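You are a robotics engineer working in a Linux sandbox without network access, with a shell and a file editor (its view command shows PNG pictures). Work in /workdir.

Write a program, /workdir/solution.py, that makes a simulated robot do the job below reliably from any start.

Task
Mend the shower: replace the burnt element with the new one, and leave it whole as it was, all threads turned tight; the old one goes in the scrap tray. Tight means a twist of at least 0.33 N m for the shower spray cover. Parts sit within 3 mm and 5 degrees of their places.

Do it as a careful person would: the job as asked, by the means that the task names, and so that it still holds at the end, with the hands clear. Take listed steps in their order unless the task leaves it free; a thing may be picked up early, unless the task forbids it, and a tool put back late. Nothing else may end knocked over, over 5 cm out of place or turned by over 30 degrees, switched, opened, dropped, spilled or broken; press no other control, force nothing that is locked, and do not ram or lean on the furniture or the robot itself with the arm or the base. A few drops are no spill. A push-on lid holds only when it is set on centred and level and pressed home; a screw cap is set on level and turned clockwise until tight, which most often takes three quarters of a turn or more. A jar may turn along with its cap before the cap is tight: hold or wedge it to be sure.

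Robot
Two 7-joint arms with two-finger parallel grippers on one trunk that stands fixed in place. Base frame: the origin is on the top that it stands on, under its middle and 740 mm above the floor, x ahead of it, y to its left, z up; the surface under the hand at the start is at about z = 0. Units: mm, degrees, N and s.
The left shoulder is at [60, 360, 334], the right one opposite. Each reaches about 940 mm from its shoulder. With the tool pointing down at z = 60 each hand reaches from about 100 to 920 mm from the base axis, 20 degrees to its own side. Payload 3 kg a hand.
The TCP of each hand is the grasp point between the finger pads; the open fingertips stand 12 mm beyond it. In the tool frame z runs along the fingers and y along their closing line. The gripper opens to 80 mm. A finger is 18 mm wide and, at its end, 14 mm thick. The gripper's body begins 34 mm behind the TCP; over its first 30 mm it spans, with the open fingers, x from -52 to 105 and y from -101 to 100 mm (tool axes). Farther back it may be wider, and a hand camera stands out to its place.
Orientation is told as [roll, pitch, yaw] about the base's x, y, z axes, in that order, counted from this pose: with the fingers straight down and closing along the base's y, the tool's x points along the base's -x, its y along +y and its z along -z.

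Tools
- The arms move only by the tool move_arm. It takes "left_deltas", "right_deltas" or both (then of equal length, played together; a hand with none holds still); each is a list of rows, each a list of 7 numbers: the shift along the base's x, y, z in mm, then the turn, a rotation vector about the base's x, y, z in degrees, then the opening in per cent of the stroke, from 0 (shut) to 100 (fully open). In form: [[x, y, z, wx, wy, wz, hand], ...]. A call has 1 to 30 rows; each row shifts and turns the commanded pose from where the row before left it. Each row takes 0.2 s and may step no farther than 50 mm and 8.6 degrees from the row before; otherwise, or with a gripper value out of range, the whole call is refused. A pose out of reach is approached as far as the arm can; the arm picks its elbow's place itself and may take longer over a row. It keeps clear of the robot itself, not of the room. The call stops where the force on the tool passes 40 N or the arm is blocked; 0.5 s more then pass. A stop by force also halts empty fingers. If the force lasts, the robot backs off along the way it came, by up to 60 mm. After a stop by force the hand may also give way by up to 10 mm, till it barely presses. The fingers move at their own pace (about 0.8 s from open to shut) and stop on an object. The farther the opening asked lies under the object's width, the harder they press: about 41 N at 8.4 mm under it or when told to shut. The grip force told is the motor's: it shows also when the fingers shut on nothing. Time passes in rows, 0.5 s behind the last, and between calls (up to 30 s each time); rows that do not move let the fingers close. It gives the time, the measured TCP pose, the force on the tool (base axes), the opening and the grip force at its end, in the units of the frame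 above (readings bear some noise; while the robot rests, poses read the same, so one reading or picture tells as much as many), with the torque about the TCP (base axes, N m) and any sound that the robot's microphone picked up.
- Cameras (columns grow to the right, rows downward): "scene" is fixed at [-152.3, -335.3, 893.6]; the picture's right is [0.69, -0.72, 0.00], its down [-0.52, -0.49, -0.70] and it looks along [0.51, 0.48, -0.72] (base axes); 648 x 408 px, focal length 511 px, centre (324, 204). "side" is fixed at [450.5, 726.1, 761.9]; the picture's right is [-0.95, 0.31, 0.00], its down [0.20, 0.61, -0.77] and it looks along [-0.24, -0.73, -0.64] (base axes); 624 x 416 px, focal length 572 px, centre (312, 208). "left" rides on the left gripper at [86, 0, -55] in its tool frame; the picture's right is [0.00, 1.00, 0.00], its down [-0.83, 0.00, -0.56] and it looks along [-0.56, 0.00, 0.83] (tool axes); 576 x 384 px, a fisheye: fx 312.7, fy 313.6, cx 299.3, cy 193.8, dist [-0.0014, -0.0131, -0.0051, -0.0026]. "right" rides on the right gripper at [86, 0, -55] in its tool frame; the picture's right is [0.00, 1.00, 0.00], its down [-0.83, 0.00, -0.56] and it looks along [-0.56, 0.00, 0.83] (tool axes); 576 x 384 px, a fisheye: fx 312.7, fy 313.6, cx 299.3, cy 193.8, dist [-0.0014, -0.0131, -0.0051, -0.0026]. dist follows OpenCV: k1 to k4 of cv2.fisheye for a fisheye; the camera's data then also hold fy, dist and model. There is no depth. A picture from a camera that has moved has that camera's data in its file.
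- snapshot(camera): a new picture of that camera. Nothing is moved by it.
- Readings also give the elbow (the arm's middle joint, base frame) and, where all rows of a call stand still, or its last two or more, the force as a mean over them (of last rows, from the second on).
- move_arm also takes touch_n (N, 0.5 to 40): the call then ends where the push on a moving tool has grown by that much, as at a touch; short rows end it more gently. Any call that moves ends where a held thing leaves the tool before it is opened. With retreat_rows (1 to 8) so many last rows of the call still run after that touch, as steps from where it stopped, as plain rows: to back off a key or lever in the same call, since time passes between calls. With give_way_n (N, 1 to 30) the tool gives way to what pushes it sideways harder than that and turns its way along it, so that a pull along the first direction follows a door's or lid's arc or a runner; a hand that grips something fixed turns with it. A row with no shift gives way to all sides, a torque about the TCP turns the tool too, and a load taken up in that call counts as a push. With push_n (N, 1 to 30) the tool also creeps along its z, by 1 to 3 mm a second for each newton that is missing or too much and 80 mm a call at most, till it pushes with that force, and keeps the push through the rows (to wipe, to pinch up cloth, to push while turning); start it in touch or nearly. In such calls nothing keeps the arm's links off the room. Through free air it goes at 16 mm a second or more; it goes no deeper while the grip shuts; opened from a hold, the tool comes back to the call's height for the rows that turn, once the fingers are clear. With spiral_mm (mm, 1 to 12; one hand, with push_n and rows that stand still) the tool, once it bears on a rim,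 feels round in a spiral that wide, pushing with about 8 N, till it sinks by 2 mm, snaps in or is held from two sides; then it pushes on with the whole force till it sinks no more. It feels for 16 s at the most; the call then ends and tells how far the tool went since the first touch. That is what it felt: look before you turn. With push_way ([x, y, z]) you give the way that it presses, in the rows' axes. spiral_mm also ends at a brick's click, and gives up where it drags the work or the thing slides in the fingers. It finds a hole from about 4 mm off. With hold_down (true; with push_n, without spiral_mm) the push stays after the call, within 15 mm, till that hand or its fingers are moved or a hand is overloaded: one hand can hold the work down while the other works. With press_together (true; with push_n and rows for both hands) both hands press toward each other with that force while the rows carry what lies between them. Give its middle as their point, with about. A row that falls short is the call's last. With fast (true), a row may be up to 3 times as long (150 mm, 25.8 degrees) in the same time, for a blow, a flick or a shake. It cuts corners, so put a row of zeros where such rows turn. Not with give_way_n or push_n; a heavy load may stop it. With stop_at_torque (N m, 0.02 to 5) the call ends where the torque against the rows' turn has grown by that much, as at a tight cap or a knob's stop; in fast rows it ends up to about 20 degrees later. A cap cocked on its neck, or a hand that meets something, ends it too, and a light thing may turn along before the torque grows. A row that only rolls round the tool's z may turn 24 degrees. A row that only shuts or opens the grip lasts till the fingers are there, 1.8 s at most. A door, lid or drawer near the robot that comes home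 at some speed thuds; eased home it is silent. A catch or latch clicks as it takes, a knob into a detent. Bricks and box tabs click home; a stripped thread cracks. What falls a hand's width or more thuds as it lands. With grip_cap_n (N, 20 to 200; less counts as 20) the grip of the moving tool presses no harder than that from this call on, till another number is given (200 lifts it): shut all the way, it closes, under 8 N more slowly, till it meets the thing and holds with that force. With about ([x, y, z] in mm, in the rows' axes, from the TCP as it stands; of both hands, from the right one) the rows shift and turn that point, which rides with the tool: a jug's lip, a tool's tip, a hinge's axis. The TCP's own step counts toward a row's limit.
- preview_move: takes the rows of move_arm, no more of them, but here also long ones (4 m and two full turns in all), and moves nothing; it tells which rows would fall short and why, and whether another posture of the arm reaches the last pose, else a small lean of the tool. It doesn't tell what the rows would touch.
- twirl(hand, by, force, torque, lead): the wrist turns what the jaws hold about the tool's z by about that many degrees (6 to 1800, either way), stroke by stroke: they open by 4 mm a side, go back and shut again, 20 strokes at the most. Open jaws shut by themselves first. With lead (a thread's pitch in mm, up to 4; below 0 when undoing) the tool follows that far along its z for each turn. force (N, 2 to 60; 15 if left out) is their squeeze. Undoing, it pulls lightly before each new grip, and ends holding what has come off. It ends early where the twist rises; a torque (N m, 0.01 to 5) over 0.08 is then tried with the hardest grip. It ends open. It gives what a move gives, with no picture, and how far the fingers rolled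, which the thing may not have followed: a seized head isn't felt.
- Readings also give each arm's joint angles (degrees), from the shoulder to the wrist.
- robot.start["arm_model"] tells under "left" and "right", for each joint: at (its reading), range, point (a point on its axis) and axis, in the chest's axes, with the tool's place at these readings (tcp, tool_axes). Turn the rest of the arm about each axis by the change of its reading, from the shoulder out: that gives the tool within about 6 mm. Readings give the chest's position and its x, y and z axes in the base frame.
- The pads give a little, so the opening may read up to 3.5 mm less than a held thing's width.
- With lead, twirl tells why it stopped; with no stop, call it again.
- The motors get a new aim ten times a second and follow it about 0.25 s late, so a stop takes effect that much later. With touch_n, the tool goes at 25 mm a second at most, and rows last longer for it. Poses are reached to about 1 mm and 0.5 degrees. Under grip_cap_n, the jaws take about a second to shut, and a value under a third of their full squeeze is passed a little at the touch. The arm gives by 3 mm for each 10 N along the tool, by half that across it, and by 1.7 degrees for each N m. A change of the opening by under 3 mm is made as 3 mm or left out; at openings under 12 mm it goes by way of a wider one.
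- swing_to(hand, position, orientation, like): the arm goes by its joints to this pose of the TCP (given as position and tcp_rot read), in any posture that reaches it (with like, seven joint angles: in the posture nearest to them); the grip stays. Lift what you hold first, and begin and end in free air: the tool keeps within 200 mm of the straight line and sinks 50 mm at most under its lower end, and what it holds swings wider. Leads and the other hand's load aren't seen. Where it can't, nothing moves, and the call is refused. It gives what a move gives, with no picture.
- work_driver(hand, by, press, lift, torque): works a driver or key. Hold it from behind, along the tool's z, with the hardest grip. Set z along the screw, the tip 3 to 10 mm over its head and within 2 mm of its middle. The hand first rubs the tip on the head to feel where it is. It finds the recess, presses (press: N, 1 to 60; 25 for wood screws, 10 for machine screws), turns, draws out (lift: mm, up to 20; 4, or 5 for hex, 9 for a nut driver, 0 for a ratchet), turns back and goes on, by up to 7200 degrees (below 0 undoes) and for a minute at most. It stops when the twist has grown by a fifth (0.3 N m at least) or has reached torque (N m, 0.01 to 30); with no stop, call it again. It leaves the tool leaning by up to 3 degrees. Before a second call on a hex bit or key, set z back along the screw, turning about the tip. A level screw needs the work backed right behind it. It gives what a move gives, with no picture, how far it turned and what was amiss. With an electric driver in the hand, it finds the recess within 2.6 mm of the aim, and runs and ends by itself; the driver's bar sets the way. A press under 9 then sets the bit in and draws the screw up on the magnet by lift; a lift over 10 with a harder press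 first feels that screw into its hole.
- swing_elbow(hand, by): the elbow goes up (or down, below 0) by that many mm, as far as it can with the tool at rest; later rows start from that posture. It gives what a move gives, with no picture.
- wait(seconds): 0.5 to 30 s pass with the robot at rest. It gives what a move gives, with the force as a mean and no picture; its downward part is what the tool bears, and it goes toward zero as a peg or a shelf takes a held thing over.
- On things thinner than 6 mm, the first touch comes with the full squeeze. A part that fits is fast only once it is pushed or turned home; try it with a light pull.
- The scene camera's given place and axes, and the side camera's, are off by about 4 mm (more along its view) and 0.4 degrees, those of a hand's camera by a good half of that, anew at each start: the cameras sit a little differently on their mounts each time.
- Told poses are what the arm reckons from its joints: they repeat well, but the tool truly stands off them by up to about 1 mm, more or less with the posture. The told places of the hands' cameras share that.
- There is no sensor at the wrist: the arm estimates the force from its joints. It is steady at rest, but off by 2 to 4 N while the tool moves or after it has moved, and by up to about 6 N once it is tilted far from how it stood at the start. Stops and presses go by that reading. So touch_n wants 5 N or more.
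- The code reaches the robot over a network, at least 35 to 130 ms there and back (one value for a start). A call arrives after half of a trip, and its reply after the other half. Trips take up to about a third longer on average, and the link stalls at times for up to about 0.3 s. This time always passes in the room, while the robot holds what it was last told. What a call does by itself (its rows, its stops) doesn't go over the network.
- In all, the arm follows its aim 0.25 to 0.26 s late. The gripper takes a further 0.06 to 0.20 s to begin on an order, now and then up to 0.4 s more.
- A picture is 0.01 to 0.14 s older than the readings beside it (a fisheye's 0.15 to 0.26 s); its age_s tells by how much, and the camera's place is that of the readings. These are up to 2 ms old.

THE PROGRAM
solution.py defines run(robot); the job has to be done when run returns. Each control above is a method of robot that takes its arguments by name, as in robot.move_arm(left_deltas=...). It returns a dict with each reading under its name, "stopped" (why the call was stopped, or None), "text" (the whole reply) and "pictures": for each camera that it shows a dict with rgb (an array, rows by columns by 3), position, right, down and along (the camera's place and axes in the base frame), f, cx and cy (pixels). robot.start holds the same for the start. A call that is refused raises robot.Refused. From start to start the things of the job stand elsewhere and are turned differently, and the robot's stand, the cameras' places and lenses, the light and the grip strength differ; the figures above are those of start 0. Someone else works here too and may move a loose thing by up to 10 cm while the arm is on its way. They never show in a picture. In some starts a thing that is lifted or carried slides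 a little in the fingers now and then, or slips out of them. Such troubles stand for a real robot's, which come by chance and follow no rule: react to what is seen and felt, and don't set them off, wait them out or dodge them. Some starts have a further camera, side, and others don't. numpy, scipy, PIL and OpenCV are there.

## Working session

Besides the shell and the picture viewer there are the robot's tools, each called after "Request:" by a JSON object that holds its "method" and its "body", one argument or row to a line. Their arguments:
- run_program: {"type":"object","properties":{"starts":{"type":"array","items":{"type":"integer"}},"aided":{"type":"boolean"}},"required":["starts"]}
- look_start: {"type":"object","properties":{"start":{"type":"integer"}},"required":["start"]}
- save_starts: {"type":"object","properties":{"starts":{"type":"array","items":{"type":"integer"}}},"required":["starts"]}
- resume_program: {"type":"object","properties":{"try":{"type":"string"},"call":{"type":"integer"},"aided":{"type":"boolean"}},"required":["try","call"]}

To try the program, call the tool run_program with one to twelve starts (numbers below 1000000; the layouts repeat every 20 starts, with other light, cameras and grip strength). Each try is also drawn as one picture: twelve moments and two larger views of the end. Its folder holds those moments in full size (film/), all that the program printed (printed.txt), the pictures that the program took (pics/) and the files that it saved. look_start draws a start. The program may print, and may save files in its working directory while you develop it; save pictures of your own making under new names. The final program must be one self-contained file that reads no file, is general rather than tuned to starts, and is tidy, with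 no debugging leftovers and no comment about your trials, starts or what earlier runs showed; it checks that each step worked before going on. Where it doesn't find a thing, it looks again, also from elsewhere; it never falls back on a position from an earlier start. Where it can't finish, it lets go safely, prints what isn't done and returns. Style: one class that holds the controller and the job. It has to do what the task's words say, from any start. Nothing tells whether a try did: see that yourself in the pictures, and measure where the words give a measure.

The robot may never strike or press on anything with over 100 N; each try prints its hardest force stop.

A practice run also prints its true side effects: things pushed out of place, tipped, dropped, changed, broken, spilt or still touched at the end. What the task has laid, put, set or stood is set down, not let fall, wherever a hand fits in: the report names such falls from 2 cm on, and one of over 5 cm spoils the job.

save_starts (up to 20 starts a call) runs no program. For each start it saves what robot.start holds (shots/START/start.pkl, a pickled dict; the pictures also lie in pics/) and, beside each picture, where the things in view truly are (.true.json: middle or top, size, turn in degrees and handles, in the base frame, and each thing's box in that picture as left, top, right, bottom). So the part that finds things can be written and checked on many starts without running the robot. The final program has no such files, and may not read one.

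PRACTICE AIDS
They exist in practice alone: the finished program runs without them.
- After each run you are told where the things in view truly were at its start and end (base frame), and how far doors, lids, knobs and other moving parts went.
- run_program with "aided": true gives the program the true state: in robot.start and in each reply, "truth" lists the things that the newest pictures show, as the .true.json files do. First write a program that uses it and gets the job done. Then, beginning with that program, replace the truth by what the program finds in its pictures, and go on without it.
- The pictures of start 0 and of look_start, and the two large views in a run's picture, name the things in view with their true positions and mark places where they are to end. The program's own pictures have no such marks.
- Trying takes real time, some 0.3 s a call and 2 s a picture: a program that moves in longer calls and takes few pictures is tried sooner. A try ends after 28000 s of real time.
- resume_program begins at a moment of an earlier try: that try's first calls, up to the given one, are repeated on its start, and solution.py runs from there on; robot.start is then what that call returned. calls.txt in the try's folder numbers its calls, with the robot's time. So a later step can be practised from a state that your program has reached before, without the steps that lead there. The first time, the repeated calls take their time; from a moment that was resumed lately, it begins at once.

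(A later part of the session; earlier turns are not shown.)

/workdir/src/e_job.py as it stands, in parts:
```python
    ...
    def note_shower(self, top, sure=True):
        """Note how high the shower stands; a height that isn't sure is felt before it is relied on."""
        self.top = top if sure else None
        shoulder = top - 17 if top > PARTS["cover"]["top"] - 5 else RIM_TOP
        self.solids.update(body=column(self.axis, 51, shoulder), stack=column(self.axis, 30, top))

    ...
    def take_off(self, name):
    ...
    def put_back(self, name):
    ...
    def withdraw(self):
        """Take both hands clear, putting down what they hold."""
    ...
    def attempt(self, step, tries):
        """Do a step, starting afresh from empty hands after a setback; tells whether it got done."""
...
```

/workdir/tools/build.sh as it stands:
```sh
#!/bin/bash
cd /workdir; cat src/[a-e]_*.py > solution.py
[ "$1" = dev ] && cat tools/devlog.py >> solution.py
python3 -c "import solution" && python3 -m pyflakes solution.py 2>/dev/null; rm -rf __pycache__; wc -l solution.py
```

```bash
cd /workdir; sed -n 1,400p src/e_job.py
```

```text
    # Getting to know the table

    def survey(self):
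        """Look down with both hands till the shower is found; the arm farther from it becomes the fitter."""
        for x, y, z in ((220, 175, 440), (330, 260, 500), (200, 300, 480)):
            for hand in sorted(SIDE, key=lambda hand: SIDE[hand] * self.pose(hand)[0][1]):
                axes = pitched(0, 28)
                self.opening[hand] = 0
                self.travel(hand, (np.array([x, SIDE[hand] * y, z]) - axes @ CAMERA, axes))
            self.overview += [self.look(hand) for hand in SIDE]
            self.axis = find_shower(self.overview)
            if self.axis is not None:
                break
        else:
            raise RuntimeError("the shower was not found")
        self.helper, self.fitter = sorted(SIDE, key=lambda h: apart(self.axis, self.shoulder[h]) - 20 * SIDE[h])
        self.note_shower(PARTS["cover"]["top"], sure=False)

    def note_shower(self, top, sure=True):
        """Note how high the shower stands; a height that isn't sure is felt before it is relied on."""
        self.top = top if sure else None
        shoulder = top - 17 if top > PARTS["cover"]["top"] - 5 else RIM_TOP
        self.solids.update(body=column(self.axis, 51, shoulder), stack=column(self.axis, 30, top))

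    def note_surroundings(self):
        if leaflet := find_leaflet(self.overview):
            self.solids["leaflet"] = leaflet
        self.solids.update(find_cradle(self.overview, self.axis))
        views = self.unhidden(self.overview)
        self.note_tray(views)
        if rest := find_board(views, "wood", (25, 50), BOARD_TOP, [self.solids["plate"]]):
            self.solids.update(rest=block(*rest, (25, 50), BOARD_TOP), studs=block(*rest, (9, 42), BOARD_TOP + 7))
        for place in loose_things(views, "pale", 13, 14, count=1):
            self.note_place("new element", place)

    def note_tray(self, views):
        if tray := find_board(views, "red", (50, 60), 28):
            self.places["tray"], self.solids["tray"] = tray[0], block(*tray, (50, 60), 30, rounding=10, wall=4)
        return tray is not None

    def note_place(self, name, place):
        part = PARTS[name]
        self.places[name] = place[:2]
        self.solids[name] = column(place, footprint(part), part["height"] if "rings" in part else 30)

    def calibrate(self, hand):
        """See the cover's holes from several sides: gives the camera's true mount and the shower's axis."""
        top = at(self.axis, PARTS["cover"]["top"])
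        sightings = [(view, spray_holes(view, top)) for view in self.overview if view["hand"] == hand]
        close = 0
        for turned in (-110, 0, 110, 55, -55, -140, 140):
            yaw = self.easy_yaw(hand, top) + SIDE[hand] * turned
            for view in self.views_of(hand, top, 135, slant=30, yaws=[yaw]):
                sightings.append((view, spray_holes(view, top)))
                close += sightings[-1][1] is not None
            if close >= 3:
                error, axis, worst = fit_mount([pair for pair in sightings if pair[1] is not None], top[2])
                if worst < 6:
                    break
        else:
            raise RuntimeError("the cover's holes could not be measured")
        self.mount[hand], self.axis = self.mount[hand] + error, axis
        self.overview = [corrected(view, error) if view["hand"] == hand else view for view in self.overview]
        self.note_shower(top[2], sure=False)

    def prepare(self):
        self.survey()
        self.note_surroundings()
        for hand in (self.helper, self.fitter):
            self.calibrate(hand)
        self.note_surroundings()
        excess = self.shower_top() - PARTS["cover"]["top"]
        if abs(excess) > 3:
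            raise RuntimeError("the cover was not felt where it was seen")
        self.datum += excess
        self.note_shower(PARTS["cover"]["top"])

    # Finding loose things again, for they may have been moved

    def search_views(self, hand, name):
        """Views from over where a thing was last known to be, then from over the rest of the table."""
        near = [(at(self.places[name], 0), distance) for distance in (240, 330)] if name in self.places else []
        wide = [(at(self.axis + offset, 0), 400) for offset in ((-40, -170), (-40, 170), (130, -300), (130, 300))]
        for target, distance in near + wide:
            yield from self.unhidden(self.views_of(hand, target, distance), name)

    def guesses(self, hand, name, radius, height):
        if name in self.places:
            yield self.places[name]
        for view in self.search_views(hand, name):
            yield from loose_things([view], PARTS[name]["look"], radius, height, hole=PARTS[name].get("hole", 0))

    def locate_part(self, name):
        """Where a round part stands on the table."""
        hand, part = self.fitter, PARTS[name]
        for guess in self.guesses(hand, name, part["rings"][-2][1], 0.7 * part["height"]):
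            for view in self.unhidden(self.views_of(hand, at(guess, part["height"]), 150, slant=20), name):
                place = find_standing(view, part, guess)
                if name == "chamber" and (place is None or not wears_seal(view, at(place, 0))):
                    place = self.right_chamber(guess)
                if place is not None:
                    self.note_place(name, place)
                    return place
        raise RuntimeError(f"the {name} was not found standing")

    def lying_at(self, place):
        """The middle of an element that lies at this place in plan, on whatever is there."""
        floors = [floor for name, floor in (("plate", BOARD_TOP), ("rest", BOARD_TOP), ("tray", TRAY_FLOOR))
                  if name in self.solids and covers(self.solids[name], at(place, 0), 8)]
        return at(place, max(floors, default=0) + ELEMENT_RADIUS)

    def locate_element(self, hand, name):
        """The middle of an element's body and the way its pins point, seen from above and from the side."""
        look, boards = PARTS[name]["look"], [self.solids[board] for board in ("plate", "rest") if board in self.solids]
        for guess in self.guesses(hand, name, 13, 14):
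            views = self.unhidden(self.views_of(hand, self.lying_at(guess), 200))
            if found := views and find_lying(views, look, self.lying_at(guess), boards, reach=100):
                if "tray" in self.places and apart(found[0], self.places["tray"]) < 180:
                    self.locate_tray(hand)
                sides = [bearing(found[1]) + 90, bearing(found[1]) - 90]
                views += self.unhidden(self.views_of(hand, found[0], 170, slant=25, yaws=sides))
                if (found := find_lying(views, look, self.lying_at(found[0]), boards)) and found[2] > 0.3:
                    self.note_place(name, found[0])
                    return found[:2]
        raise RuntimeError(f"the {name} was not found")

    def locate_tray(self, hand):
        """Find the scrap tray; gives the view that shows it."""
        for view in self.search_views(hand, "tray"):
            if self.note_tray([view]):
                return view
        raise RuntimeError("the scrap tray was not found")

    def free_places(self, near, size, *hands):
        """Places that are bare to this radius and within reach of these hands; roomy ones close to near come first."""
        grid = plan_grid(*WORK_AREA, 10)
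        bare = ring_mean(in_any(self.overview, "table", raised(grid, 0)), 10, 0, size)[::2, ::2] > 0.93
        places = raised(grid[::2, ::2][bare], 1)
        places = places[(places[:, 0] > 100) & (abs(places[:, 1]) < 560)]
        wanted = {"new element": 185, "left": 230, "right": 230}
        crowding = [wanted.get(name, 135) - distance_to(solid, places) for name, solid in self.solids.items()]
        unhandy = np.max([abs(np.linalg.norm(places[:, :2] - self.shoulder[hand][:2], axis=1) - 540) - 130
                          for hand in hands], 0)
        costs = np.linalg.norm(places - at(near, 1), axis=1) + 4 * np.max(crowding, 0).clip(0) + 12 * unhandy.clip(0)
        return [places[i] for i in np.argsort(costs) if unhandy[i] < 70]

    # Working on the shower

    def grip_height(self, name, on_table=False):
        part = PARTS[name]
        return (part["height"] if on_table else part["top"] + self.datum) - part["depth"]

    def hold_from_above(self, name):
        """Shut the fitter's jaws on the top of a part."""
        hand, part = self.fitter, PARTS[name]
        if not self.grip(hand, part["width"], part["grip"]):
            raise RuntimeError(f"the {name} was not gripped")
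        length = part["height"] if "rings" in part else ELEMENT_BODY
        self.note_load(hand, name, (length / 2 - part["depth"]) * UP, UP)

    def over_shower(self, height, yaw=None, tip=UP):
        """Bring the fitter's tool onto the shower's axis, leant so that this point of it is on the axis too."""
        hand = self.fitter
        middle = self.easy_yaw(hand, self.axis)
        yaw = middle if yaw is None else middle + np.clip(wrap(yaw - middle), -ROLL_SPAN, ROLL_SPAN)
        self.travel(hand, (at(self.axis, height), attitude(yaw) @ turn(np.degrees(np.cross(unit(tip), UP)))))

    def feel_top(self, push=0):
        """Feel with the shut fingertips how high the shower stands, and press on it with this force."""
        hand, tool_over_top = self.fitter, FINGERTIP + self.datum
        expected = self.solids["stack"]["top"] + tool_over_top
        self.over_shower(expected + 16, self.yaw(hand))
        self.move(hand, opening=0, grip_cap_n=20)
        touched = self.touch_down(hand, expected, SOCKET_TOP + tool_over_top)
        if touched is None:
            raise RuntimeError("the shower was not felt")
        if push:
            self.press(hand, touched - 5, push)
            touched = self.pose(hand)[0][2]
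        self.move(hand, at(self.axis, touched + 16))
        self.note_shower(touched - tool_over_top)

    def shower_top(self):
        if self.top is None:
            self.feel_top()
        return self.top

    def excess(self, name):
        """How far a part in the shower stands over its right height; None if it isn't in the shower."""
        part = PARTS[name]
        return self.shower_top() - part["top"] if self.shower_top() > (part["top"] + part["below"]) / 2 else None

    def reach_round(self, name, yaw=None):
        """Bring the open jaws down round the part on top of the shower."""
        hand, height = self.fitter, self.grip_height(name) + self.excess(name)
        self.opening[hand] = min(80, PARTS[name]["width"] + 26)
        self.over_shower(height + 26, yaw)
        self.note_shower(self.top, sure=False)
        if not self.approach(hand, at(self.axis, height)):
            raise RuntimeError(f"something is in the way of the {name}")
        self.settle(hand)

    def lift_off(self, name):
        """Grip the part that the jaws are round and draw it straight up, clear of what stays in the shower."""
        hand, part = self.fitter, PARTS[name]
        self.hold_from_above(name)
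        clear = at(self.axis, part["below"] + self.grip_height(name, on_table=True) + 16)
        if not any(self.move(hand, clear, step=6) for _ in range(3)):
            self.let_go(hand, 80)
            raise RuntimeError(f"the {name} does not come off")
        self.note_shower(part["below"])

    def lower_in(self, name, tip, offset=(0, 0)):
        """Lower the held part till it touches; gives how far it then stands over its seat."""
        hand, seat = self.fitter, self.grip_height(name) + PARTS[name].get("thread", 0)
        if self.approach(hand, at(self.axis + offset, seat + 11), step=5):
            self.settle(hand, tip)
        touched = self.touch_down(hand, seat + 1)
        if touched is None:
            raise RuntimeError(f"the {name} met nothing in the shower")
        return touched - seat

    def press_home(self, name):
        """Push the held part into its snap fit; tells whether it was heard to snap."""
        _, snapped = self.press(self.fitter, self.grip_height(name) - 6, PARTS[name]["push"])
        self.relax(self.fitter)
        return snapped

    def leave_in_shower(self, name, excess):
        part = PARTS[name]
        self.note_shower(part["top"] + part.get("thread", 0) + excess, sure=False)
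        self.let_go(self.fitter, part["width"] + 26)

    def sits(self, name, snapped=False):
        """Whether a part is in its place. If its snap wasn't heard, it is pressed with the fingertips first."""
        part, excess = PARTS[name], self.excess(name)
        if excess is not None and excess < 3.5 and "push" in part and not snapped:
            self.feel_top(part["push"])
            excess = self.excess(name)
        return excess is not None and excess < part.get("thread", 0) + 2

    # The round parts

    def park(self, name):
        """Stand the held part on a free place of the table."""
        hand, height = self.fitter, self.grip_height(name, on_table=True)
        places = self.free_places(self.shoulder[hand] + [430, SIDE[hand] * 120, 0], 80, hand)
        poses = [(at(place, height), attitude(self.easy_yaw(hand, place))) for place in places]
        self.set_down(hand, list(itertools.compress(poses, self.clearance(hand, poses, 80) > 15)), 80)

    def take_off(self, name):
        if self.excess(name) is not None:
            if "thread" in PARTS[name]:
                self.unscrew_cover()
            else:
                self.reach_round(name)
            self.lift_off(name)
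            self.park(name)
        self.locate_part(name)

    def part_grips(self, name, place):
        """Two grips of a standing part, crosswise if there is room; the second suits its way back to the shower."""
        hand, options = self.fitter, []
        best = self.easy_yaw(hand, self.axis) + self.turned.get(name, 0)
        for turned, across in itertools.product(range(-180, 180, 15), (90, -90, 55, -55, 0)):
            poses = [(place, attitude(best + turned + across)), (place, attitude(best + turned))]
            strain = max(self.strain(hand, *pose) for pose in poses)
            if strain < 1.5:
                room = self.clearance(hand, poses, 80, but=[name]).min()
                options.append((abs(turned) / 40 + (90 - abs(across)) / 8 + 2 * max(0, 10 - room) + strain, poses))
        for _, (first, second) in sorted(options, key=lambda option: option[0])[:12]:
            if self.in_reach(hand, (place + 28 * UP, first[1]), first):
                return first, second
        raise RuntimeError(f"the {name} is out of reach")

    def pick_part(self, name):
        """Take a part from the table; the jaws first close loosely on it at right angles, to centre it."""
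        hand, part = self.fitter, PARTS[name]
        self.opening[hand] = 80
        place = at(self.locate_part(name), self.grip_height(name, on_table=True))
        first, second = self.part_grips(name, place)
        self.travel(hand, (place + 28 * UP, first[1]))
        self.solids.pop(name)
        for pose in (first, second):
            self.travel(hand, (self.aim[hand][0], pose[1]))
            if not self.approach(hand, place):
                raise RuntimeError(f"something is in the way of the {name}")
            self.settle(hand)
            seen = find_standing(self.look(hand), part, place, least=0.12)
            if seen is None or apart(seen, place) > 7:
                raise RuntimeError(f"the {name} is no longer where it was seen")
            if pose is first:
                self.move(hand, opening=part["width"] + 1.2, rest=2, grip_cap_n=20)
                self.let_go(hand, 80)
                self.back_off(hand, 6)
        self.hold_from_above(name)

    def put_back(self, name):
        hand, part, snapped = self.fitter, PARTS[name], False
        length = self.grip_height(name, on_table=True)
        for _ in range(5):
            if self.sits(name, snapped):
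                return
            if self.excess(name) is None:
                self.pick_part(name)
                self.over_shower(part["below"] + length + 10, self.load[hand]["yaw"])
            else:
                off_middle = wrap(self.yaw(hand) - self.easy_yaw(hand, self.axis))
                self.reach_round(name, self.yaw(hand) - np.copysign(90, off_middle))
                self.hold_from_above(name)
            excess = self.lower_in(name, length * UP)
            snapped = "push" in part and excess < 4 and self.press_home(name)
            self.leave_in_shower(name, 0 if snapped else excess)
        raise RuntimeError(f"the {name} does not go into its place")

    # A chamber that has fallen, and its seal

    def right_chamber(self, near):
        """Where a chamber without its seal stands, or None if it isn't near. A toppled one is turned toward upright."""
        hand, views = self.fitter, []
        for turned in (-60, 60):
            views += self.views_of(hand, at(near, 27), 170, slant=30, yaws=[self.easy_yaw(hand, near) + turned])
        if not (found := views and find_toppled(views, near)):
            return None
        self.note_place("chamber", found[0])
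        self.places.setdefault("seal", found[0][:2])
        if found[1][2] < -0.9:
            return found[0][:2]
        self.pick_toppled(*found)
        self.set_toppled_down()
        raise RuntimeError("the chamber had toppled")

    def toppled_grips(self, centre, axis):
        """Grips of the toppled chamber, each with the pitch to set it down at; those that tip it up come first."""
        hand, upturned, options = self.fitter, axis[2] > 0.7, []
        for turned, pitch in itertools.product(range(0, 360, 30 if upturned else 90), (TIPPING, -19, 0, 19, 38)):
            axes = pitched(bearing(axis) + turned, pitch)
            out, back = (22, 3) if upturned else (0, 18) if turned % 180 else (-14, 4)
            poses = [(centre + out * axis - (back + more) * axes[:, 2], axes) for more in (45, 0)]
            room, strain = self.clearance(hand, poses, 74, but=["chamber"]).min(), self.strain(hand, *poses[1])
            tips = pitch == TIPPING and (upturned or turned == 0)
            if room > 2:
                options.append((2 * strain ** 2 + lack(room, 10) + abs(pitch) / 40 - 5 * tips, poses, pitch + 90 * tips))
        return [option[1:] for option in sorted(options, key=lambda option: option[0])]

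    def pick_toppled(self, centre, axis):
        hand = self.fitter
        for (above, (position, axes)), pitch in self.toppled_grips(centre, axis):
            if self.in_reach(hand, above, (position, axes)):
                break
        else:
            raise RuntimeError("there is no grip for the chamber where it lies")
        self.opening[hand] = 74
        self.travel(hand, above)
        self.settle(hand)
        if not (self.approach(hand, position) and self.grip(hand, 50, 25, slack=10)):
            raise RuntimeError("the toppled chamber was not gripped")
        self.note_load(hand, "chamber", axes.T @ (centre - position), axes.T @ axis)
        self.load[hand]["pitch"] = pitch
        self.shift(hand, 30 * UP, step=8)

    def set_toppled_down(self):
        """Set the chamber down at the pitch meant; if it isn't upright then, ready to be tipped up."""
        hand, load, poses, regrips, costs = self.fitter, self.load[self.fitter], [], [], []
        places = self.free_places(self.pose(hand)[0], 80, hand)[:240:4]
        for (rank, place), yaw in itertools.product(enumerate(places), range(0, 360, 20)):
            axes = pitched(yaw, load["pitch"])
            axis = axes @ load["axis"]
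            poses.append((at(place - axes @ load["centre"], -(load["points"] @ axes[2]).min()), axes))
            regrips.append(poses[-1] if axis[2] < -0.7 else (at(place, 32), pitched(bearing(axis), TIPPING)))
            costs.append(rank / 40 + 3 * sum(self.strain(hand, *pose) ** 2 for pose in (poses[-1], regrips[-1])))
        room = np.minimum(self.clearance(hand, poses, 80), gaps(self.things(), BODY_POINTS, regrips) - 25)
        self.set_down(hand, [poses[i] for i in np.argsort(costs + lack(room, 12))], 80)

    def seal_is_on(self):
        hand, top = self.fitter, at(self.axis, PARTS["chamber"]["top"])
        return any(wears_seal(view, top - PARTS["chamber"]["height"] * UP) for turned in (0, 90)
                   for view in self.views_of(hand, top, 150, slant=20, yaws=[self.yaw(hand) + turned]))

    def fit_seal(self):
        """See that the seal lies round the chamber in the shower, and put it back if it has come off."""
        if self.seal_is_on():
            return
        hand, length = self.fitter, self.grip_height("seal", on_table=True)
        self.pick_part("seal")
        self.over_shower(PARTS["chamber"]["top"] + length + 6)
        self.settle(hand)
        if self.lower_in("seal", length * UP) < 8:
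            self.let_go(hand, 80)
        if self.load[hand] or not self.seal_is_on():
            raise RuntimeError("the seal is not on the chamber")

    # The cover's thread

    def roll_room(self, way):
        """How far the fitter's wrist can turn anticlockwise (1) or clockwise (-1)."""
        return SIDE[self.fitter] * (ROLL_MIDDLE - self.last_joint(self.fitter)) + way * ROLL_SPAN

    def wind_back(self, way, rise):
```

```bash
cd /workdir; sed -n 401,770p src/e_job.py
```

```text
        """Open the jaws and set them for a stroke round the cover, which stands this far up its thread."""
        hand = self.fitter
        position = at(self.axis, self.grip_height("cover") + np.clip(rise, 0, PARTS["cover"]["thread"]))
        self.let_go(hand, 76)
        self.aim[hand] = self.pose(hand)
        self.move(hand, position, attitude(self.yaw(hand)), grip_cap_n=200)
        self.roll(hand, self.roll_room(-way))
        self.settle(hand)

    def stroke(self, way, rise, strength, most=np.inf):
        """Turn the cover up (1) or down (-1) its thread, by this many mm at the most; gives its new rise."""
        hand = self.fitter
        self.wind_back(way, rise)
        if not self.grip(hand, PARTS["cover"]["width"], strength):
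            raise RuntimeError("the cover was not gripped")
        by = way * min(abs(self.roll_room(way)), 360 * most / PITCH)
        guard = dict(stop_at_torque=0.9) if way < 0 else {}
        return rise + PITCH * self.roll(hand, by, PITCH * by / 360, **guard) / 360

    def unscrew_cover(self):
        """Turn the cover till it follows a light pull."""
        hand, part, rise = self.fitter, PARTS["cover"], self.excess("cover")
        self.reach_round("cover")
        self.note_shower(part["top"] + part["thread"], sure=False)
        for _ in range(9):
            rise = self.stroke(1, rise, part["grip"] + 3 * self.retries)
            if rise > part["thread"] - 0.6:
                height = self.pose(hand)[0][2]
                self.shift(hand, 5 * UP, rest=1)
                if self.pose(hand)[0][2] > height + 3:
                    return
                self.relax(hand)
        raise RuntimeError("the cover does not come off its thread")

    def tighten(self, rise):
        """Turn the cover on till its twist has been felt; tells whether it was."""
        hand = self.fitter
        for _ in range(3):
            self.wind_back(-1, rise)
            self.reading = self.robot.twirl(hand=hand, by=540, force=25, lead=PITCH, torque=TIGHT)
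            self.aim[hand], rise = self.pose(hand), 0
            if any(words in str(self.reading["stopped"]) for words in ("torque asked for", "too hard")):
                return True
        return False

    def screw_on_cover(self):
        hand, part = self.fitter, PARTS["cover"]
        self.put_back("cover")
        rise = self.excess("cover")
        self.reach_round("cover")
        for _ in range(6):
            if rise > 1.8:
                rise = self.stroke(-1, rise, 25, most=rise - 1.3)
        tight = self.tighten(rise)
        self.let_go(hand, 80)
        self.note_shower(part["top"] + 1, sure=False)
        home = self.shower_top() < part["top"] + 1.3
        if not home and self.retries < 2:
            self.unscrew_cover()
            self.lift_off("cover")
        if not (tight and home):
            raise RuntimeError("the cover is not screwed home")

    # Elements that lie on the table

    def rate_grip(self, hand, solids, centre, axis, way):
        """One way to grip a lying element, with the room that it leaves and what it costs."""
        spin, roll, pitch, aside, depth, margin = way
        normal = unit(UP - axis[2] * axis)
        square = np.column_stack([axis, np.cross(-normal, axis), -normal])
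        axes = square @ Rotation.from_euler("XYZ", (roll, -pitch, spin), degrees=True).as_matrix()
        sine = min(1, abs(axis @ axes[:, 1]))
        cosine, endways = np.sqrt(1 - sine ** 2), sine > 0.75
        half = PINS_OUT * sine + 9 * cosine if endways else (ELEMENT_RADIUS + 9 * sine) / cosine
        skew = 1.5 * cosine if endways else sine
        offset = PIN_LENGTH / 2 * axis + aside / 3 * square[:, 1] if endways else aside * axis
        position = centre + offset - depth * axes[:, 2]
        fingers = np.concatenate([finger_points(2 * (half + margin)), finger_points(2 * half)])
        poses = [(position - back * axes[:, 2], axes) for back in (0, 12, 25)]
        tips, floor = gaps(solids, fingers, poses).min(), position[2] + (fingers @ axes[2]).min()
        room = min(gaps(solids, BODY_POINTS, poses).min(), position[2] + (BODY_POINTS @ axes[2]).min())
        strain = self.strain(hand, position, axes)
        fumbles = sum(np.linalg.norm(position - tried) < 12 and np.trace(axes.T @ turned) > 2.8
                      for tried, turned in self.fumbled)
        off_middle = 6 + (aside / 14) ** 2 if endways else (aside / 8) ** 2
        awkward = np.hypot(roll, pitch) / 8 + off_middle + (depth - margin) / 4 + 4 * strain ** 2
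        cramped = lack(tips, 5) + 3 * lack(tips, 3) + 0.4 * lack(room, 16) + 3 * lack(room, 7) + 5 * lack(floor, 2)
        deeper = np.clip(depth - 8, 0, 3)  # a shallow grip is tried deeper than is sure to be free
        return dict(pose=(position + deeper * axes[:, 2], axes), depth=depth - deeper,
                    opening=2 * (half + margin), endways=endways,
                    cost=awkward + cramped + 1.6 * max(0, depth - 9) + 25 * skew ** 2 + 150 * skew ** 4 + 5 * fumbles,
                    room=min(tips + 5, floor + 8, room), strain=strain)

    def element_grips(self, hand, centre, axis, for_passing):
        """Grips of a lying element, the best first; for passing, its pins point toward the hand's camera."""
        rate = functools.partial(self.rate_grip, hand, self.things_round(centre, 300), centre, axis)

        def cost(way):
            return rate(way)["cost"]

        if for_passing:
            ways = itertools.product([0], range(-30, 31, 10), (0, 15), [10.5], (4.5, 6.5), (9.5, 5))
        else:
            leans = range(-40, 41, 20)
            limits = (-360, 360), (-55, 55), (-45, 45), (-14, 14), (4.5, SHALLOWEST - 1), (4, 9.5)
            ways = [min(itertools.product([square + off], leans, leans, (-10, 0, 10), (8, 14), [5]), key=cost)
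                    for square in (0, 90, 180, -90) for off in (-15, 0, 15)]
            for steps in ((10, 10, 10, 4, -2, 2), (-4, -4, -4, -2, -1, 1)):
                ways = [refine(cost, way, steps, limits) for way in ways]
        room, strain = (9, 1) if for_passing else (3, 2.6)
        return [grip for grip in sorted(map(rate, ways), key=lambda grip: grip["cost"])
                if grip["room"] > room and grip["strain"] < strain]

    def pins_in_place(self, hand, centre, axis):
        """Whether the hand's camera shows the pins of an element that is taken to lie so, pointing toward it."""
        view, across = self.look(hand), self.pose(hand)[1][:, 1]
        axes = np.column_stack([across, np.cross(axis, across), axis])
        found = find_pins(view, centre + PINS_OUT * axis, axes)
        return found is not None and np.linalg.norm(found[0]) < 4.5

    def pick_element(self, hand, name, centre, axis, for_passing):
        """Pick up a lying element; tells whether there was a grip for it."""
        for grip in self.element_grips(hand, centre, axis, for_passing)[:20]:
            position, axes = grip["pose"]
            above = position - 28 * axes[:, 2], axes
            if self.in_reach(hand, above, grip["pose"], above, (above[0] + 60 * UP, axes)):
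                break
        else:
            return False
        self.opening[hand] = grip["opening"]
        self.fumbled.append(grip["pose"])
        self.travel(hand, above)
        self.settle(hand)
        if self.approach(hand, position):
            self.settle(hand)
        elif for_passing or grip["depth"] + (position - self.pose(hand)[0]) @ axes[:, 2] > SHALLOWEST + 1:
            raise RuntimeError(f"something is in the way of the {name}")
        position, (width, slack) = self.aim[hand][0], (44, 6) if grip["endways"] else (20, 3.5)
        if for_passing and not self.pins_in_place(hand, centre, axis) or not self.grip(hand, width, 30, slack):
            raise RuntimeError(f"the {name} is no longer where it was seen")
        centre, axis = axes.T @ (centre - position), axes.T @ axis
        if not grip["endways"]:
            centre, axis = centre * [1, 0, 1], unit(axis * [1, 0, 1])
        self.note_load(hand, name, centre, axis)
        self.back_off(hand, 28, step=8)
        self.fumbled.clear()
        return True

    def lay_down(self, hand, places, floor=0):
        """Lay the held element on one of these places, as level as may be; a new one, ready to be picked up."""
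        load, points = self.load[hand], self.carried(hand)
        opening, poses, regrips, costs = load["width"] + 20, [], [], []
        for (rank, place), yaw, pitch in itertools.product(enumerate(places), range(0, 360, 20), range(-39, 40, 13)):
            axes = pitched(yaw, pitch)
            axis = axes @ load["axis"]
            poses.append((at(place - axes @ load["centre"], floor - (points @ axes[2]).min()), axes))
            regrips.append((at(place + 10 * axis, 16), attitude(bearing(axis) + 180)))
            costs.append(rank / 10 + 3 * self.strain(hand, *poses[-1]) ** 2 + 16 * abs(axis[2]) + abs(pitch) / 100)
        room = self.clearance(hand, poses, opening)
        costs = costs + lack(room, 20) / 2 + 3 * lack(room, 8)
        if load["name"] == "new element":
            room = gaps(self.things(), BODY_POINTS, regrips)
            strains = np.array([self.strain(self.helper, *pose) for pose in regrips])
            costs += 20 * strains ** 2 + lack(room, 60) / 10 + lack(room, 30)
        self.set_down(hand, [poses[i] for i in np.argsort(costs)], opening)

    def put_down(self, hand):
        """Put what the hand holds where it can stay."""
        name = self.load[hand]["name"]
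        if "pitch" in self.load[hand]:
            self.set_toppled_down()
        elif "rings" in PARTS[name]:
            self.park(name)
        elif name == "burnt element":
            self.locate_tray(hand)
            self.lay_down(hand, [at(self.places["tray"], 0)], TRAY_FLOOR)
        else:
            self.lay_down(hand, self.free_places(self.pose(hand)[0], 50, hand, self.helper)[:72:3])

    def pick_anyhow(self, name, lying, preferred):
        """Have the preferred hand pick up an element, or the other if its grip is far better; gives that hand."""
        costs = {hand: min([np.inf] + [grip["cost"] for grip in self.element_grips(hand, *lying, False)])
                 for hand in SIDE}
        for hand in sorted(SIDE, key=lambda hand: costs[hand] - 5 * (hand == preferred)):
            if self.pick_element(hand, name, *self.locate_element(hand, name), False):
                return hand
        raise RuntimeError(f"there is no grip for the {name} where it lies")

    def pick_for_passing(self, name):
        """Have the helper pick up an element; one that lies awkwardly is laid elsewhere first."""
        for _ in range(3):
            lying = self.locate_element(self.helper, name)
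            if self.pick_element(self.helper, name, *lying, True):
                return
            self.put_down(self.pick_anyhow(name, lying, self.helper))
        raise RuntimeError(f"the {name} could not be laid ready for passing")

    # The burnt element

    def scrapped(self):
        """Whether something as large as an element is seen in the red tray."""
        view = self.locate_tray(self.fitter)
        grid = raised(plan_grid(self.places["tray"], (80, 80), 2), TRAY_FLOOR + ELEMENT_RADIUS)
        other = sample(view, "seen", grid) * (1 - sample(view, "red", grid))
        return ring_mean(other, 2, 0, 8)[covers(self.solids["tray"], grid, 10)].max() > 0.7

    def scrap_old_element(self):
        name = "burnt element"
        if self.excess(name) is not None:
            self.reach_round(name)
            self.lift_off(name)
            self.put_down(self.fitter)
        elif self.retries > 3 and self.scrapped():
            return
        else:
            self.put_down(self.pick_anyhow(name, self.locate_element(self.fitter, name), self.fitter))
        if not self.scrapped():
            raise RuntimeError("the burnt element is not in the tray")

    # The new element

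    def socket_yaw(self):
        """The direction of the line through the empty socket's two holes."""
        hand, socket = self.fitter, at(self.axis, SOCKET_TOP)
        for turned in (0, 80, -80):
            for view in self.views_of(hand, socket, 130, slant=20, yaws=[self.easy_yaw(hand, socket) + turned]):
                found = find_pair(view, -view["light"], socket, np.eye(3), 4)
                if found and np.linalg.norm(found[0]) < 2.5:
                    return found[1]
        raise RuntimeError("the socket's holes were not found")

    def pass_element(self):
        """The fitter takes the new element from the helper by its head, crosswise to the helper's jaws."""
        helper, fitter, load = self.helper, self.fitter, self.load[self.helper]
        taking = attitude(0, (SIDE[helper] * 80, 0, 0))
        pins, jaws, tool_y = taking[:, 2], SIDE[helper] * heading(0), heading(90)
        giving = np.column_stack([pins, jaws, np.cross(pins, jaws)])
        giving = giving @ np.column_stack([load["axis"], tool_y, np.cross(load["axis"], tool_y)]).T
        to_head, options = (ELEMENT["depth"] - ELEMENT_BODY / 2) * pins, []
        for x, aside, z in itertools.product((420, 380, 340), (140, 80, 20), (220, 260, 300)):
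            centre = np.array([x, SIDE[helper] * aside, z], float)
            pose = centre - giving @ load["centre"], giving
            rolled = [(centre + to_head, taking @ turn(roll * UP)) for roll in range(0, 360, 45)]
            if min(self.clearance(helper, [pose]).min(), self.clearance(fitter, rolled).min()) > 30:
                folded = lack(np.linalg.norm(self.wrist(fitter, *rolled[0])[0]), 390)
                options.append((z + 2 * folded + 2 * max(0, 140 - apart(centre, self.axis)), pose))
        position, _ = self.go_to_first(helper, [pose for _, pose in sorted(options, key=lambda option: option[0])])
        centre = position + giving @ load["centre"]
        self.settle(helper)
        self.opening[fitter] = 44
        self.travel(fitter, (centre + to_head - 90 * pins, taking))
        self.move(fitter, centre + to_head - 30 * pins)
        if not self.pins_in_place(helper, centre, pins):
            raise RuntimeError("the new element has slid in the fingers")
        if not self.approach(fitter, centre + to_head):
            raise RuntimeError("the new element could not be passed over")
        self.settle(fitter)
        self.hold_from_above("new element")
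        self.let_go(helper, 80)
        self.back_off(helper, 30)
        self.shift(helper, 20 * pins)

    def measure_pins(self):
        """Roll the element before the helper's camera: gives its pins' middle and direction in the fitter's frame."""
        fitter, (position, start) = self.fitter, self.aim[self.fitter]
        middle = (self.load[fitter]["centre"][2] + PINS_OUT) * UP
        rows, places, directions = [], [], []
        for roll in (0, 80, -80, -40, 40):
            if len(places) < 3:
                self.move(fitter, position, start @ turn(SIDE[fitter] * roll * UP))
                view = self.look(self.helper)
                tool, axes = self.pose(fitter)
                if found := find_pins(view, tool + axes @ middle, axes):
                    rows.append(np.hstack([np.eye(2), (axes.T @ start)[:2, :2]]))
                    places.append(found[0])
                    directions.append(found[1])
        if not places:
            raise RuntimeError("the new element's pins were not seen")
        offset = np.linalg.lstsq(np.vstack(rows), np.concatenate(places), rcond=None)[0][:2]
        return middle + at(offset, 0), directions[0] + wrap(np.array(directions) - directions[0], 180).mean()

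    def plug_in_element(self):
        hand, name = self.fitter, "new element"
        if self.sits(name):
            return
        if self.excess(name) is not None:
            self.reach_round(name)
            self.lift_off(name)
            self.put_down(hand)
        holes = self.socket_yaw()
        self.pick_for_passing(name)
        self.pass_element()
        tip, direction = self.measure_pins()
        self.back_off(self.helper, 60)
        self.stand_by(self.helper)
        middle = self.easy_yaw(hand, self.axis)
        self.over_shower(self.grip_height(name) + 22, middle + wrap(holes + direction - middle, 180), tip)
        for offset in [(0, 0), *(1.6 * heading(angle)[:2] for angle in range(0, 360, 60)), (0, 0)]:
            excess = self.lower_in(name, tip, offset)
            if excess < 4.3:
                break
        snapped = self.press_home(name)
        if snapped or excess < 4.3:
            self.leave_in_shower(name, 0)
        if self.load[hand] or not self.sits(name, snapped):
            raise RuntimeError("the new element did not go into its socket")

    # The job

    def withdraw(self):
        """Take both hands clear, putting down what they hold."""
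        for hand in sorted(SIDE, key=lambda hand: self.load[hand] is not None):
            if not self.load[hand]:
                self.let_go(hand, self.width(hand) + 22)
            if np.linalg.norm(self.pose(hand)[0] - self.pose(OTHER[hand])[0]) < 150:
                self.back_off(hand, 110, step=12)
            elif self.pose(hand)[0][2] < 170:
                self.back_off(hand, 28, step=12)
            if self.load[hand]:
                self.put_down(hand)
            self.stand_by(hand)

    def let_down(self):
        """The last resort: set each load down right where it is."""
        for hand in SIDE:
            if self.load[hand]:
                self.touch_down(hand, self.carried(hand)[:, 2].max())
                self.let_go(hand, self.width(hand) + 12)
                self.back_off(hand, 70, step=12)

    def attempt(self, step, tries):
        """Do a step, starting afresh from empty hands after a setback; tells whether it got done."""
        for self.retries in range(tries):
            try:
                if self.retries:
                    self.withdraw()
                step()
                return True
            except (RuntimeError, ValueError, self.robot.Refused) as setback:
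                print(f"Setback: {setback}")
        return False

    def mend(self):
        steps = {
            "find the shower": self.prepare,
            "take off the cover": lambda: self.take_off("cover"),
            "take off the strainer": lambda: self.take_off("strainer"),
            "take off the chamber with its seal": lambda: self.take_off("chamber"),
            "lay the burnt element in the scrap tray": self.scrap_old_element,
            "plug in the new element": self.plug_in_element,
            "put back the chamber": lambda: self.put_back("chamber"),
            "have the seal on the chamber": self.fit_seal,
            "put back the strainer": lambda: self.put_back("strainer"),
            "screw on the cover": self.screw_on_cover,
        }
        undone = list(itertools.dropwhile(lambda what: self.attempt(steps[what], 9), steps))
        if not self.attempt(self.withdraw, 3):
            self.attempt(self.let_down, 1)
            undone.append("take the hands clear")
        print(f"Not done: {'; '.join(undone)}." if undone else "The shower is mended.")


def run(robot):
    ShowerRepair(robot).mend()
```

```bash
cd /workdir; cat > exp/top2.py <<'EOF'
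def body(job):
    job.note_shower(133); job.places['chamber'] = np.array([337., 26.]); job.solids.pop('chamber', None)
    job.withdraw()
    job.take_overview()
    for what, step in [('chamber', lambda: job.take_off('chamber')), ('scrap', job.scrap_old_element), ('plug', job.plug_in_element),
                       ('back', lambda: job.put_back('chamber')), ('seal', job.fit_seal)]:
        ok = job.attempt(step, 5 if what != 'seal' else 2)
        print(what, ok, job.robot.n)
        if not ok: break
EOF
python3 tools/resume.py 044 154 149 exp/top2.py; cat tools/devlog.py | head -70
```

```text
1792 solution.py
left 0.19999999999998863 ['left', 'right', 'trunk', 'body', 'stack', 'leaflet', 'plate', 'cheeks', 'pipe', 'wires', 'left wire', 'right wires', 'tray', 'rest', 'studs', 'new element', 'cover', 'strainer']


# ---- development logging (never in the final file) ----
import inspect as _inspect, traceback as _tb, time as _time
_LOG = []
def _fmt(x, d=0):
    if isinstance(x, dict): return '<view>' if 'light' in x else '{' + ','.join(f'{k}:{_fmt(v)}' for k, v in x.items()) + '}'
    if isinstance(x, np.ndarray):
        if x.shape == (3, 3):
            y, l = yaw_and_lean(x); return f'R({y:.0f};{l[0]:.0f},{l[1]:.0f})'
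        return '[' + ' '.join(f'{v:.1f}' if abs(v) > 2 else f'{v:.2f}' for v in x.ravel()) + ']' if x.size <= 8 else f'<{x.shape}>'
    if isinstance(x, (list, tuple)): return '(' + ', '.join(_fmt(v) for v in x) + ')' if len(x) <= 5 else f'<{len(x)}>'
    if isinstance(x, (float, np.floating)): return f'{x:.2f}'
    return str(x)
_depth = [0]
def _log(s): _LOG.append('  ' * _depth[0] + s)
def _wrap(name, f):
    def g(*a, **k):
        _log(f'{name}({", ".join([_fmt(v) for v in a if not isinstance(v, ShowerRepair)] + [n + "=" + _fmt(v) for n, v in k.items()])})')
        _depth[0] += 1; n = len(_LOG)
        try: r = f(*a, **k)
        except Exception as e:
            _log(f'!! {type(e).__name__}: {e}'); raise
        finally: _depth[0] -= 1
        if r is not None:
            if len(_LOG) == n: _LOG[-1] += ' -> ' + _fmt(r)
            else: _log(f'{name} -> ' + _fmt(r))
        return r
    return g
_QUIET = set('pose yaw force width last_joint unhidden wrist easy_yaw strain things things_round carried clearance waypoints rows route in_reach play move shift back_off look check_loads grip_height note_shower note_place note_tray note_load free_places rate_grip element_grips relax let_go travel settle excess shower_top roll_room lying_at stand_by go_to_first raise_elbow'.split())
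for _n, _f in list(vars(ShowerRepair).items()):
    if _inspect.isfunction(_f) and not _n.startswith('_') and _n not in _QUIET and not _inspect.isgeneratorfunction(_f): setattr(ShowerRepair, _n, _wrap(_n, _f))
for _n in [n for n in globals() if n.startswith('find_')] + ['spray_holes', 'fit_mount', 'loose_things']:
    globals()[_n] = _wrap(_n, globals()[_n])
_fo = fit_outline
def fit_outline(*a, **k):
    r = _fo(*a, **k); _log('outline ' + _fmt(r)); return r
_eg = ShowerRepair.element_grips
def _eg2(self, *a):
    r = _eg(self, *a); _log('element_grips ' + _fmt(a) + f' n{len(r)} ' + (_fmt(r[0]) if r else '')); return r
ShowerRepair.element_grips = _eg2
class _Proxy:
    def __init__(s, robot): s.r = robot; s.start = robot.start; s.Refused = robot.Refused; s.n = 0; s.job = None; s.states = {}
    def __getattr__(s, name):
        def call(**k):
            s.n += 1
            r = getattr(s.r, name)(**k)
            h = k.get('hand') or k.get('camera') or ('left' if 'left_deltas' in k else 'right')
            if name == 'preview_move':
                if 'every row' not in r['text']: _log(f'#{s.n} preview {r["text"][:200]!r}')
                return r
            rows = k.get(h + '_deltas', [])
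            o = ' '.join(f'{a}={v}' for a, v in k.items() if not a.endswith('deltas') and a not in ('hand', 'camera'))
            ex = {a: v for a, v in r.items() if not a.startswith(('left_', 'right_', 'chest')) and 'joints allow' not in a and a not in ('t', 'text', 'pictures', 'truth', 'stops so far') and v}
            if name == 'snapshot':
                r0, r = r, dict(s.job.reading, pictures=r['pictures'], truth=r.get('truth')); _log(f'#{s.n} snap {h}')
            elif h in SIDE:
                _log(f'#{s.n} {name[:5]} {h[0]} n{len(rows)} {o} t{r["t"]:.0f} {r[h + "_position"]} {r[h + "_tcp_rot"]} F{r.get(h + "_mean force", r[h + "_wrist_force"])} w{r[h + "_gripper_width"]} g{r[h + "_grasp_force"]} J{[round(j) for j in r[h + "_joint angles"]]} {ex or ""}'.replace(', ', ','))
                for t in (r.get('truth') or []):
                    if s.job.load[h] and s.job.load[h]['name'].split()[-1] in t['name'] and 'centre' in t: _log(f'   held {t["name"]} {t["centre"]} t{t["tilt"]}')
            if name == 'snapshot':
                s.states[s.n] = dict(hand=h, mount=s.job.mount[h].tolist(), tint=[float(t) for t in s.job.tint.get(h, [])], width=r[h + '_gripper_width'],
                                     poses={a: (r[a + '_position'], r[a + '_tcp_rot']) for a in SIDE}, origin=[float(v) for v in r['pictures'][h]['position']],
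                                     solids={a: {b: (c.tolist() if isinstance(c, np.ndarray) else c) for b, c in v.items()} for a, v in s.job.solids.items()},
                                     stack=[f.function for f in _inspect.stack()[1:14] if f.function not in ('g', 'call')], truth=r.get('truth'))
                if r.get('truth'):
                    _log('   T ' + '; '.join(f'{t["name"].replace("shower ", "")} {t["centre"]} y{t["yaw"]:.0f} t{t["tilt"]}'.replace('.0', '').replace(', ', ',') for t in r['truth'] if 'centre' in t and 'leaflet' not in t['name']))
            return r
        return call
def run(robot):
```

Request:
{"method": "resume_program", "body": {
  "try": "044_start154",
  "call": 149
}}

```text
start 154: the program ran to its end; ended at 911 s after 484 calls; force stops 0; side effects: none; picture: runs/049_start154/film.png
truly, at the start (base frame, mm): new element middle [128.0, -46.0, 12.0], turned 136.0 degrees; shower spray cover middle [225.0, -50.0, 121.0], turned -90.0 degrees; scrap top [210.0, 135.0, 4.0], turned -90.0 degrees; electric shower leaflet middle [507.0, 57.0, 133.0], turned -108.0 degrees
truly, at the end (base frame, mm): red shower seal middle [370.0, 67.0, 4.0], turned -15.0 degrees; shower strainer middle [360.0, -240.0, 6.0], turned -85.0 degrees; new element middle [225.0, -50.0, 110.0], turned 92.0 degrees; blue heating chamber middle [381.0, 503.0, 28.0], turned -16.0 degrees; shower spray cover middle [501.0, 480.0, 34.0], turned -92.0 degrees; burnt element middle [218.0, 133.0, 16.0], turned 106.0 degrees; scrap top [210.0, 135.0, 4.0], turned -90.0 degrees; scrap tray middle [210.0, 135.0, 15.0], turned -90.0 degrees
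Setback: the chamber had toppled
Setback: the chamber had toppled
chamber True 146
scrap True 176
plug True 338
Setback: the chamber is no longer where it was seen
Setback: the chamber is no longer where it was seen
Setback: the chamber is no longer where it was seen
Setback: the chamber is no longer where it was seen
Setback: the chamber is no longer where it was seen
back False 484
t 910.6 calls 484
```

```bash
cd /workdir; grep -n "pick_part\|find_standing\|outline\|!!\|right_chamber\|find_toppled\|wears" runs/049_start154/log.txt | sed -n 1,60p | cut -c1-200
```

```text
43:      find_standing(<view>, {top:140,below:133,height:55,depth:8,width:43.50,grip:20,push:36,look:blue,rings:((31, 22), (55, 22))}, [337.0 26.0])
44:        outline ([325.0 14.0], 0.00)
45:      right_chamber([337.0 26.0])
62:        find_toppled((<view>, <view>), [337.0 26.0])
78:      find_standing(<view>, {top:140,below:133,height:55,depth:8,width:43.50,grip:20,push:36,look:blue,rings:((31, 22), (55, 22))}, [389.8 108.6 38.5])
79:        outline ([399.5 114.2], 0.39)
80:      find_standing -> [399.5 114.2]
81:      right_chamber([389.8 108.6 38.5])
99:        find_toppled((<view>, <view>), [389.8 108.6 38.5]) -> ([400.7 106.5 27.7], [0.06 0.99 -0.15])
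144:        !! RuntimeError: the chamber had toppled
145:      !! RuntimeError: the chamber had toppled
146:    !! RuntimeError: the chamber had toppled
166:      find_standing(<view>, {top:140,below:133,height:55,depth:8,width:43.50,grip:20,push:36,look:blue,rings:((31, 22), (55, 22))}, [381.6 520.6])
167:        outline ([373.8 522.7], 0.25)
168:      right_chamber([381.6 520.6])
184:        find_toppled((<view>, <view>), [381.6 520.6]) -> ([376.9 525.0 26.1], [0.65 -0.74 0.16])
230:        !! RuntimeError: the chamber had toppled
231:      !! RuntimeError: the chamber had toppled
232:    !! RuntimeError: the chamber had toppled
253:      find_standing(<view>, {top:140,below:133,height:55,depth:8,width:43.50,grip:20,push:36,look:blue,rings:((31, 22), (55, 22))}, [381.0 502.5])
254:        outline ([379.4 503.2], 0.54)
255:      find_standing -> [379.4 503.2]
256:      right_chamber([381.0 502.5])
272:        find_toppled((<view>, <view>), [381.0 502.5]) -> ([380.3 503.0 27.1], [0.00 0.00 -1.00])
273:      right_chamber -> [380.3 503.0]
384:          outline ([123.0 -43.1 11.5 137.0 -0.01], 0.35)
385:          outline ([123.5 -43.9 13.6 136.6 -6.2], 0.34)
386:          outline ([124.7 -44.6 17.3 137.9 18.1], 0.29)
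387:          outline ([121.6 -41.1 22.0 138.7 -40.2], 0.26)
388:          outline ([124.1 -43.7 23.4 134.6 54.4], 0.26)
389:          outline ([123.0 -43.5 12.1 315.3 1.57], 0.44)
390:          outline ([123.0 -43.6 12.2 315.4 1.83], 0.44)
391:          outline ([123.1 -43.4 12.3 315.6 2.2], 0.44)
392:          outline ([123.0 -43.4 11.6 315.3 0.29], 0.43)
393:          outline ([122.1 -42.5 23.4 318.0 55.9], 0.28)
403:          outline ([122.9 -43.4 11.5 136.7 0.03], 0.27)
404:          outline ([124.4 -45.8 16.3 134.6 -14.7], 0.26)
405:          outline ([123.0 -43.4 11.5 136.5 0.01], 0.27)
406:          outline ([124.8 -45.4 16.9 136.2 -16.6], 0.26)
407:          outline ([124.0 -45.5 22.2 139.6 41.7], 0.18)
408:          outline ([123.2 -43.6 11.9 315.7 1.23], 0.40)
409:          outline ([123.1 -43.7 11.9 315.5 1.28], 0.40)
410:          outline ([123.2 -43.8 12.0 316.0 1.55], 0.40)
411:          outline ([123.1 -43.7 12.0 315.8 1.41], 0.40)
412:          outline ([124.3 -42.6 22.1 322.4 40.7], 0.14)
436:            outline ([127.3 -44.2 13.4 138.5 -5.3], 0.30)
437:            outline ([127.2 -44.3 13.3 138.3 -5.3], 0.30)
438:            outline ([128.0 -44.9 17.0 139.1 16.9], 0.28)
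439:            outline ([125.0 -41.0 21.8 140.9 -38.7], 0.23)
440:            outline ([127.3 -44.3 23.5 144.6 57.2], 0.25)
441:            outline ([126.0 -44.0 11.5 315.9 0.03], 0.37)
442:            outline ([126.0 -43.9 11.5 315.7 0.06], 0.37)
443:            outline ([126.1 -43.9 11.6 315.6 0.26], 0.37)
444:            outline ([127.5 -44.3 25.7 315.5 -58.3], 0.28)
445:            outline ([125.9 -42.6 23.4 320.7 56.8], 0.27)
456:            outline ([126.5 -43.7 11.5 137.5 -0.02], 0.23)
457:            outline ([127.8 -44.2 13.4 140.8 -5.5], 0.24)
458:            outline ([128.5 -44.9 18.1 136.3 21.0], 0.19)
459:            outline ([126.0 -42.5 24.9 149.0 -53.6], 0.20)
460:            outline ([127.6 -45.3 17.4 138.2 18.5], 0.19)
```

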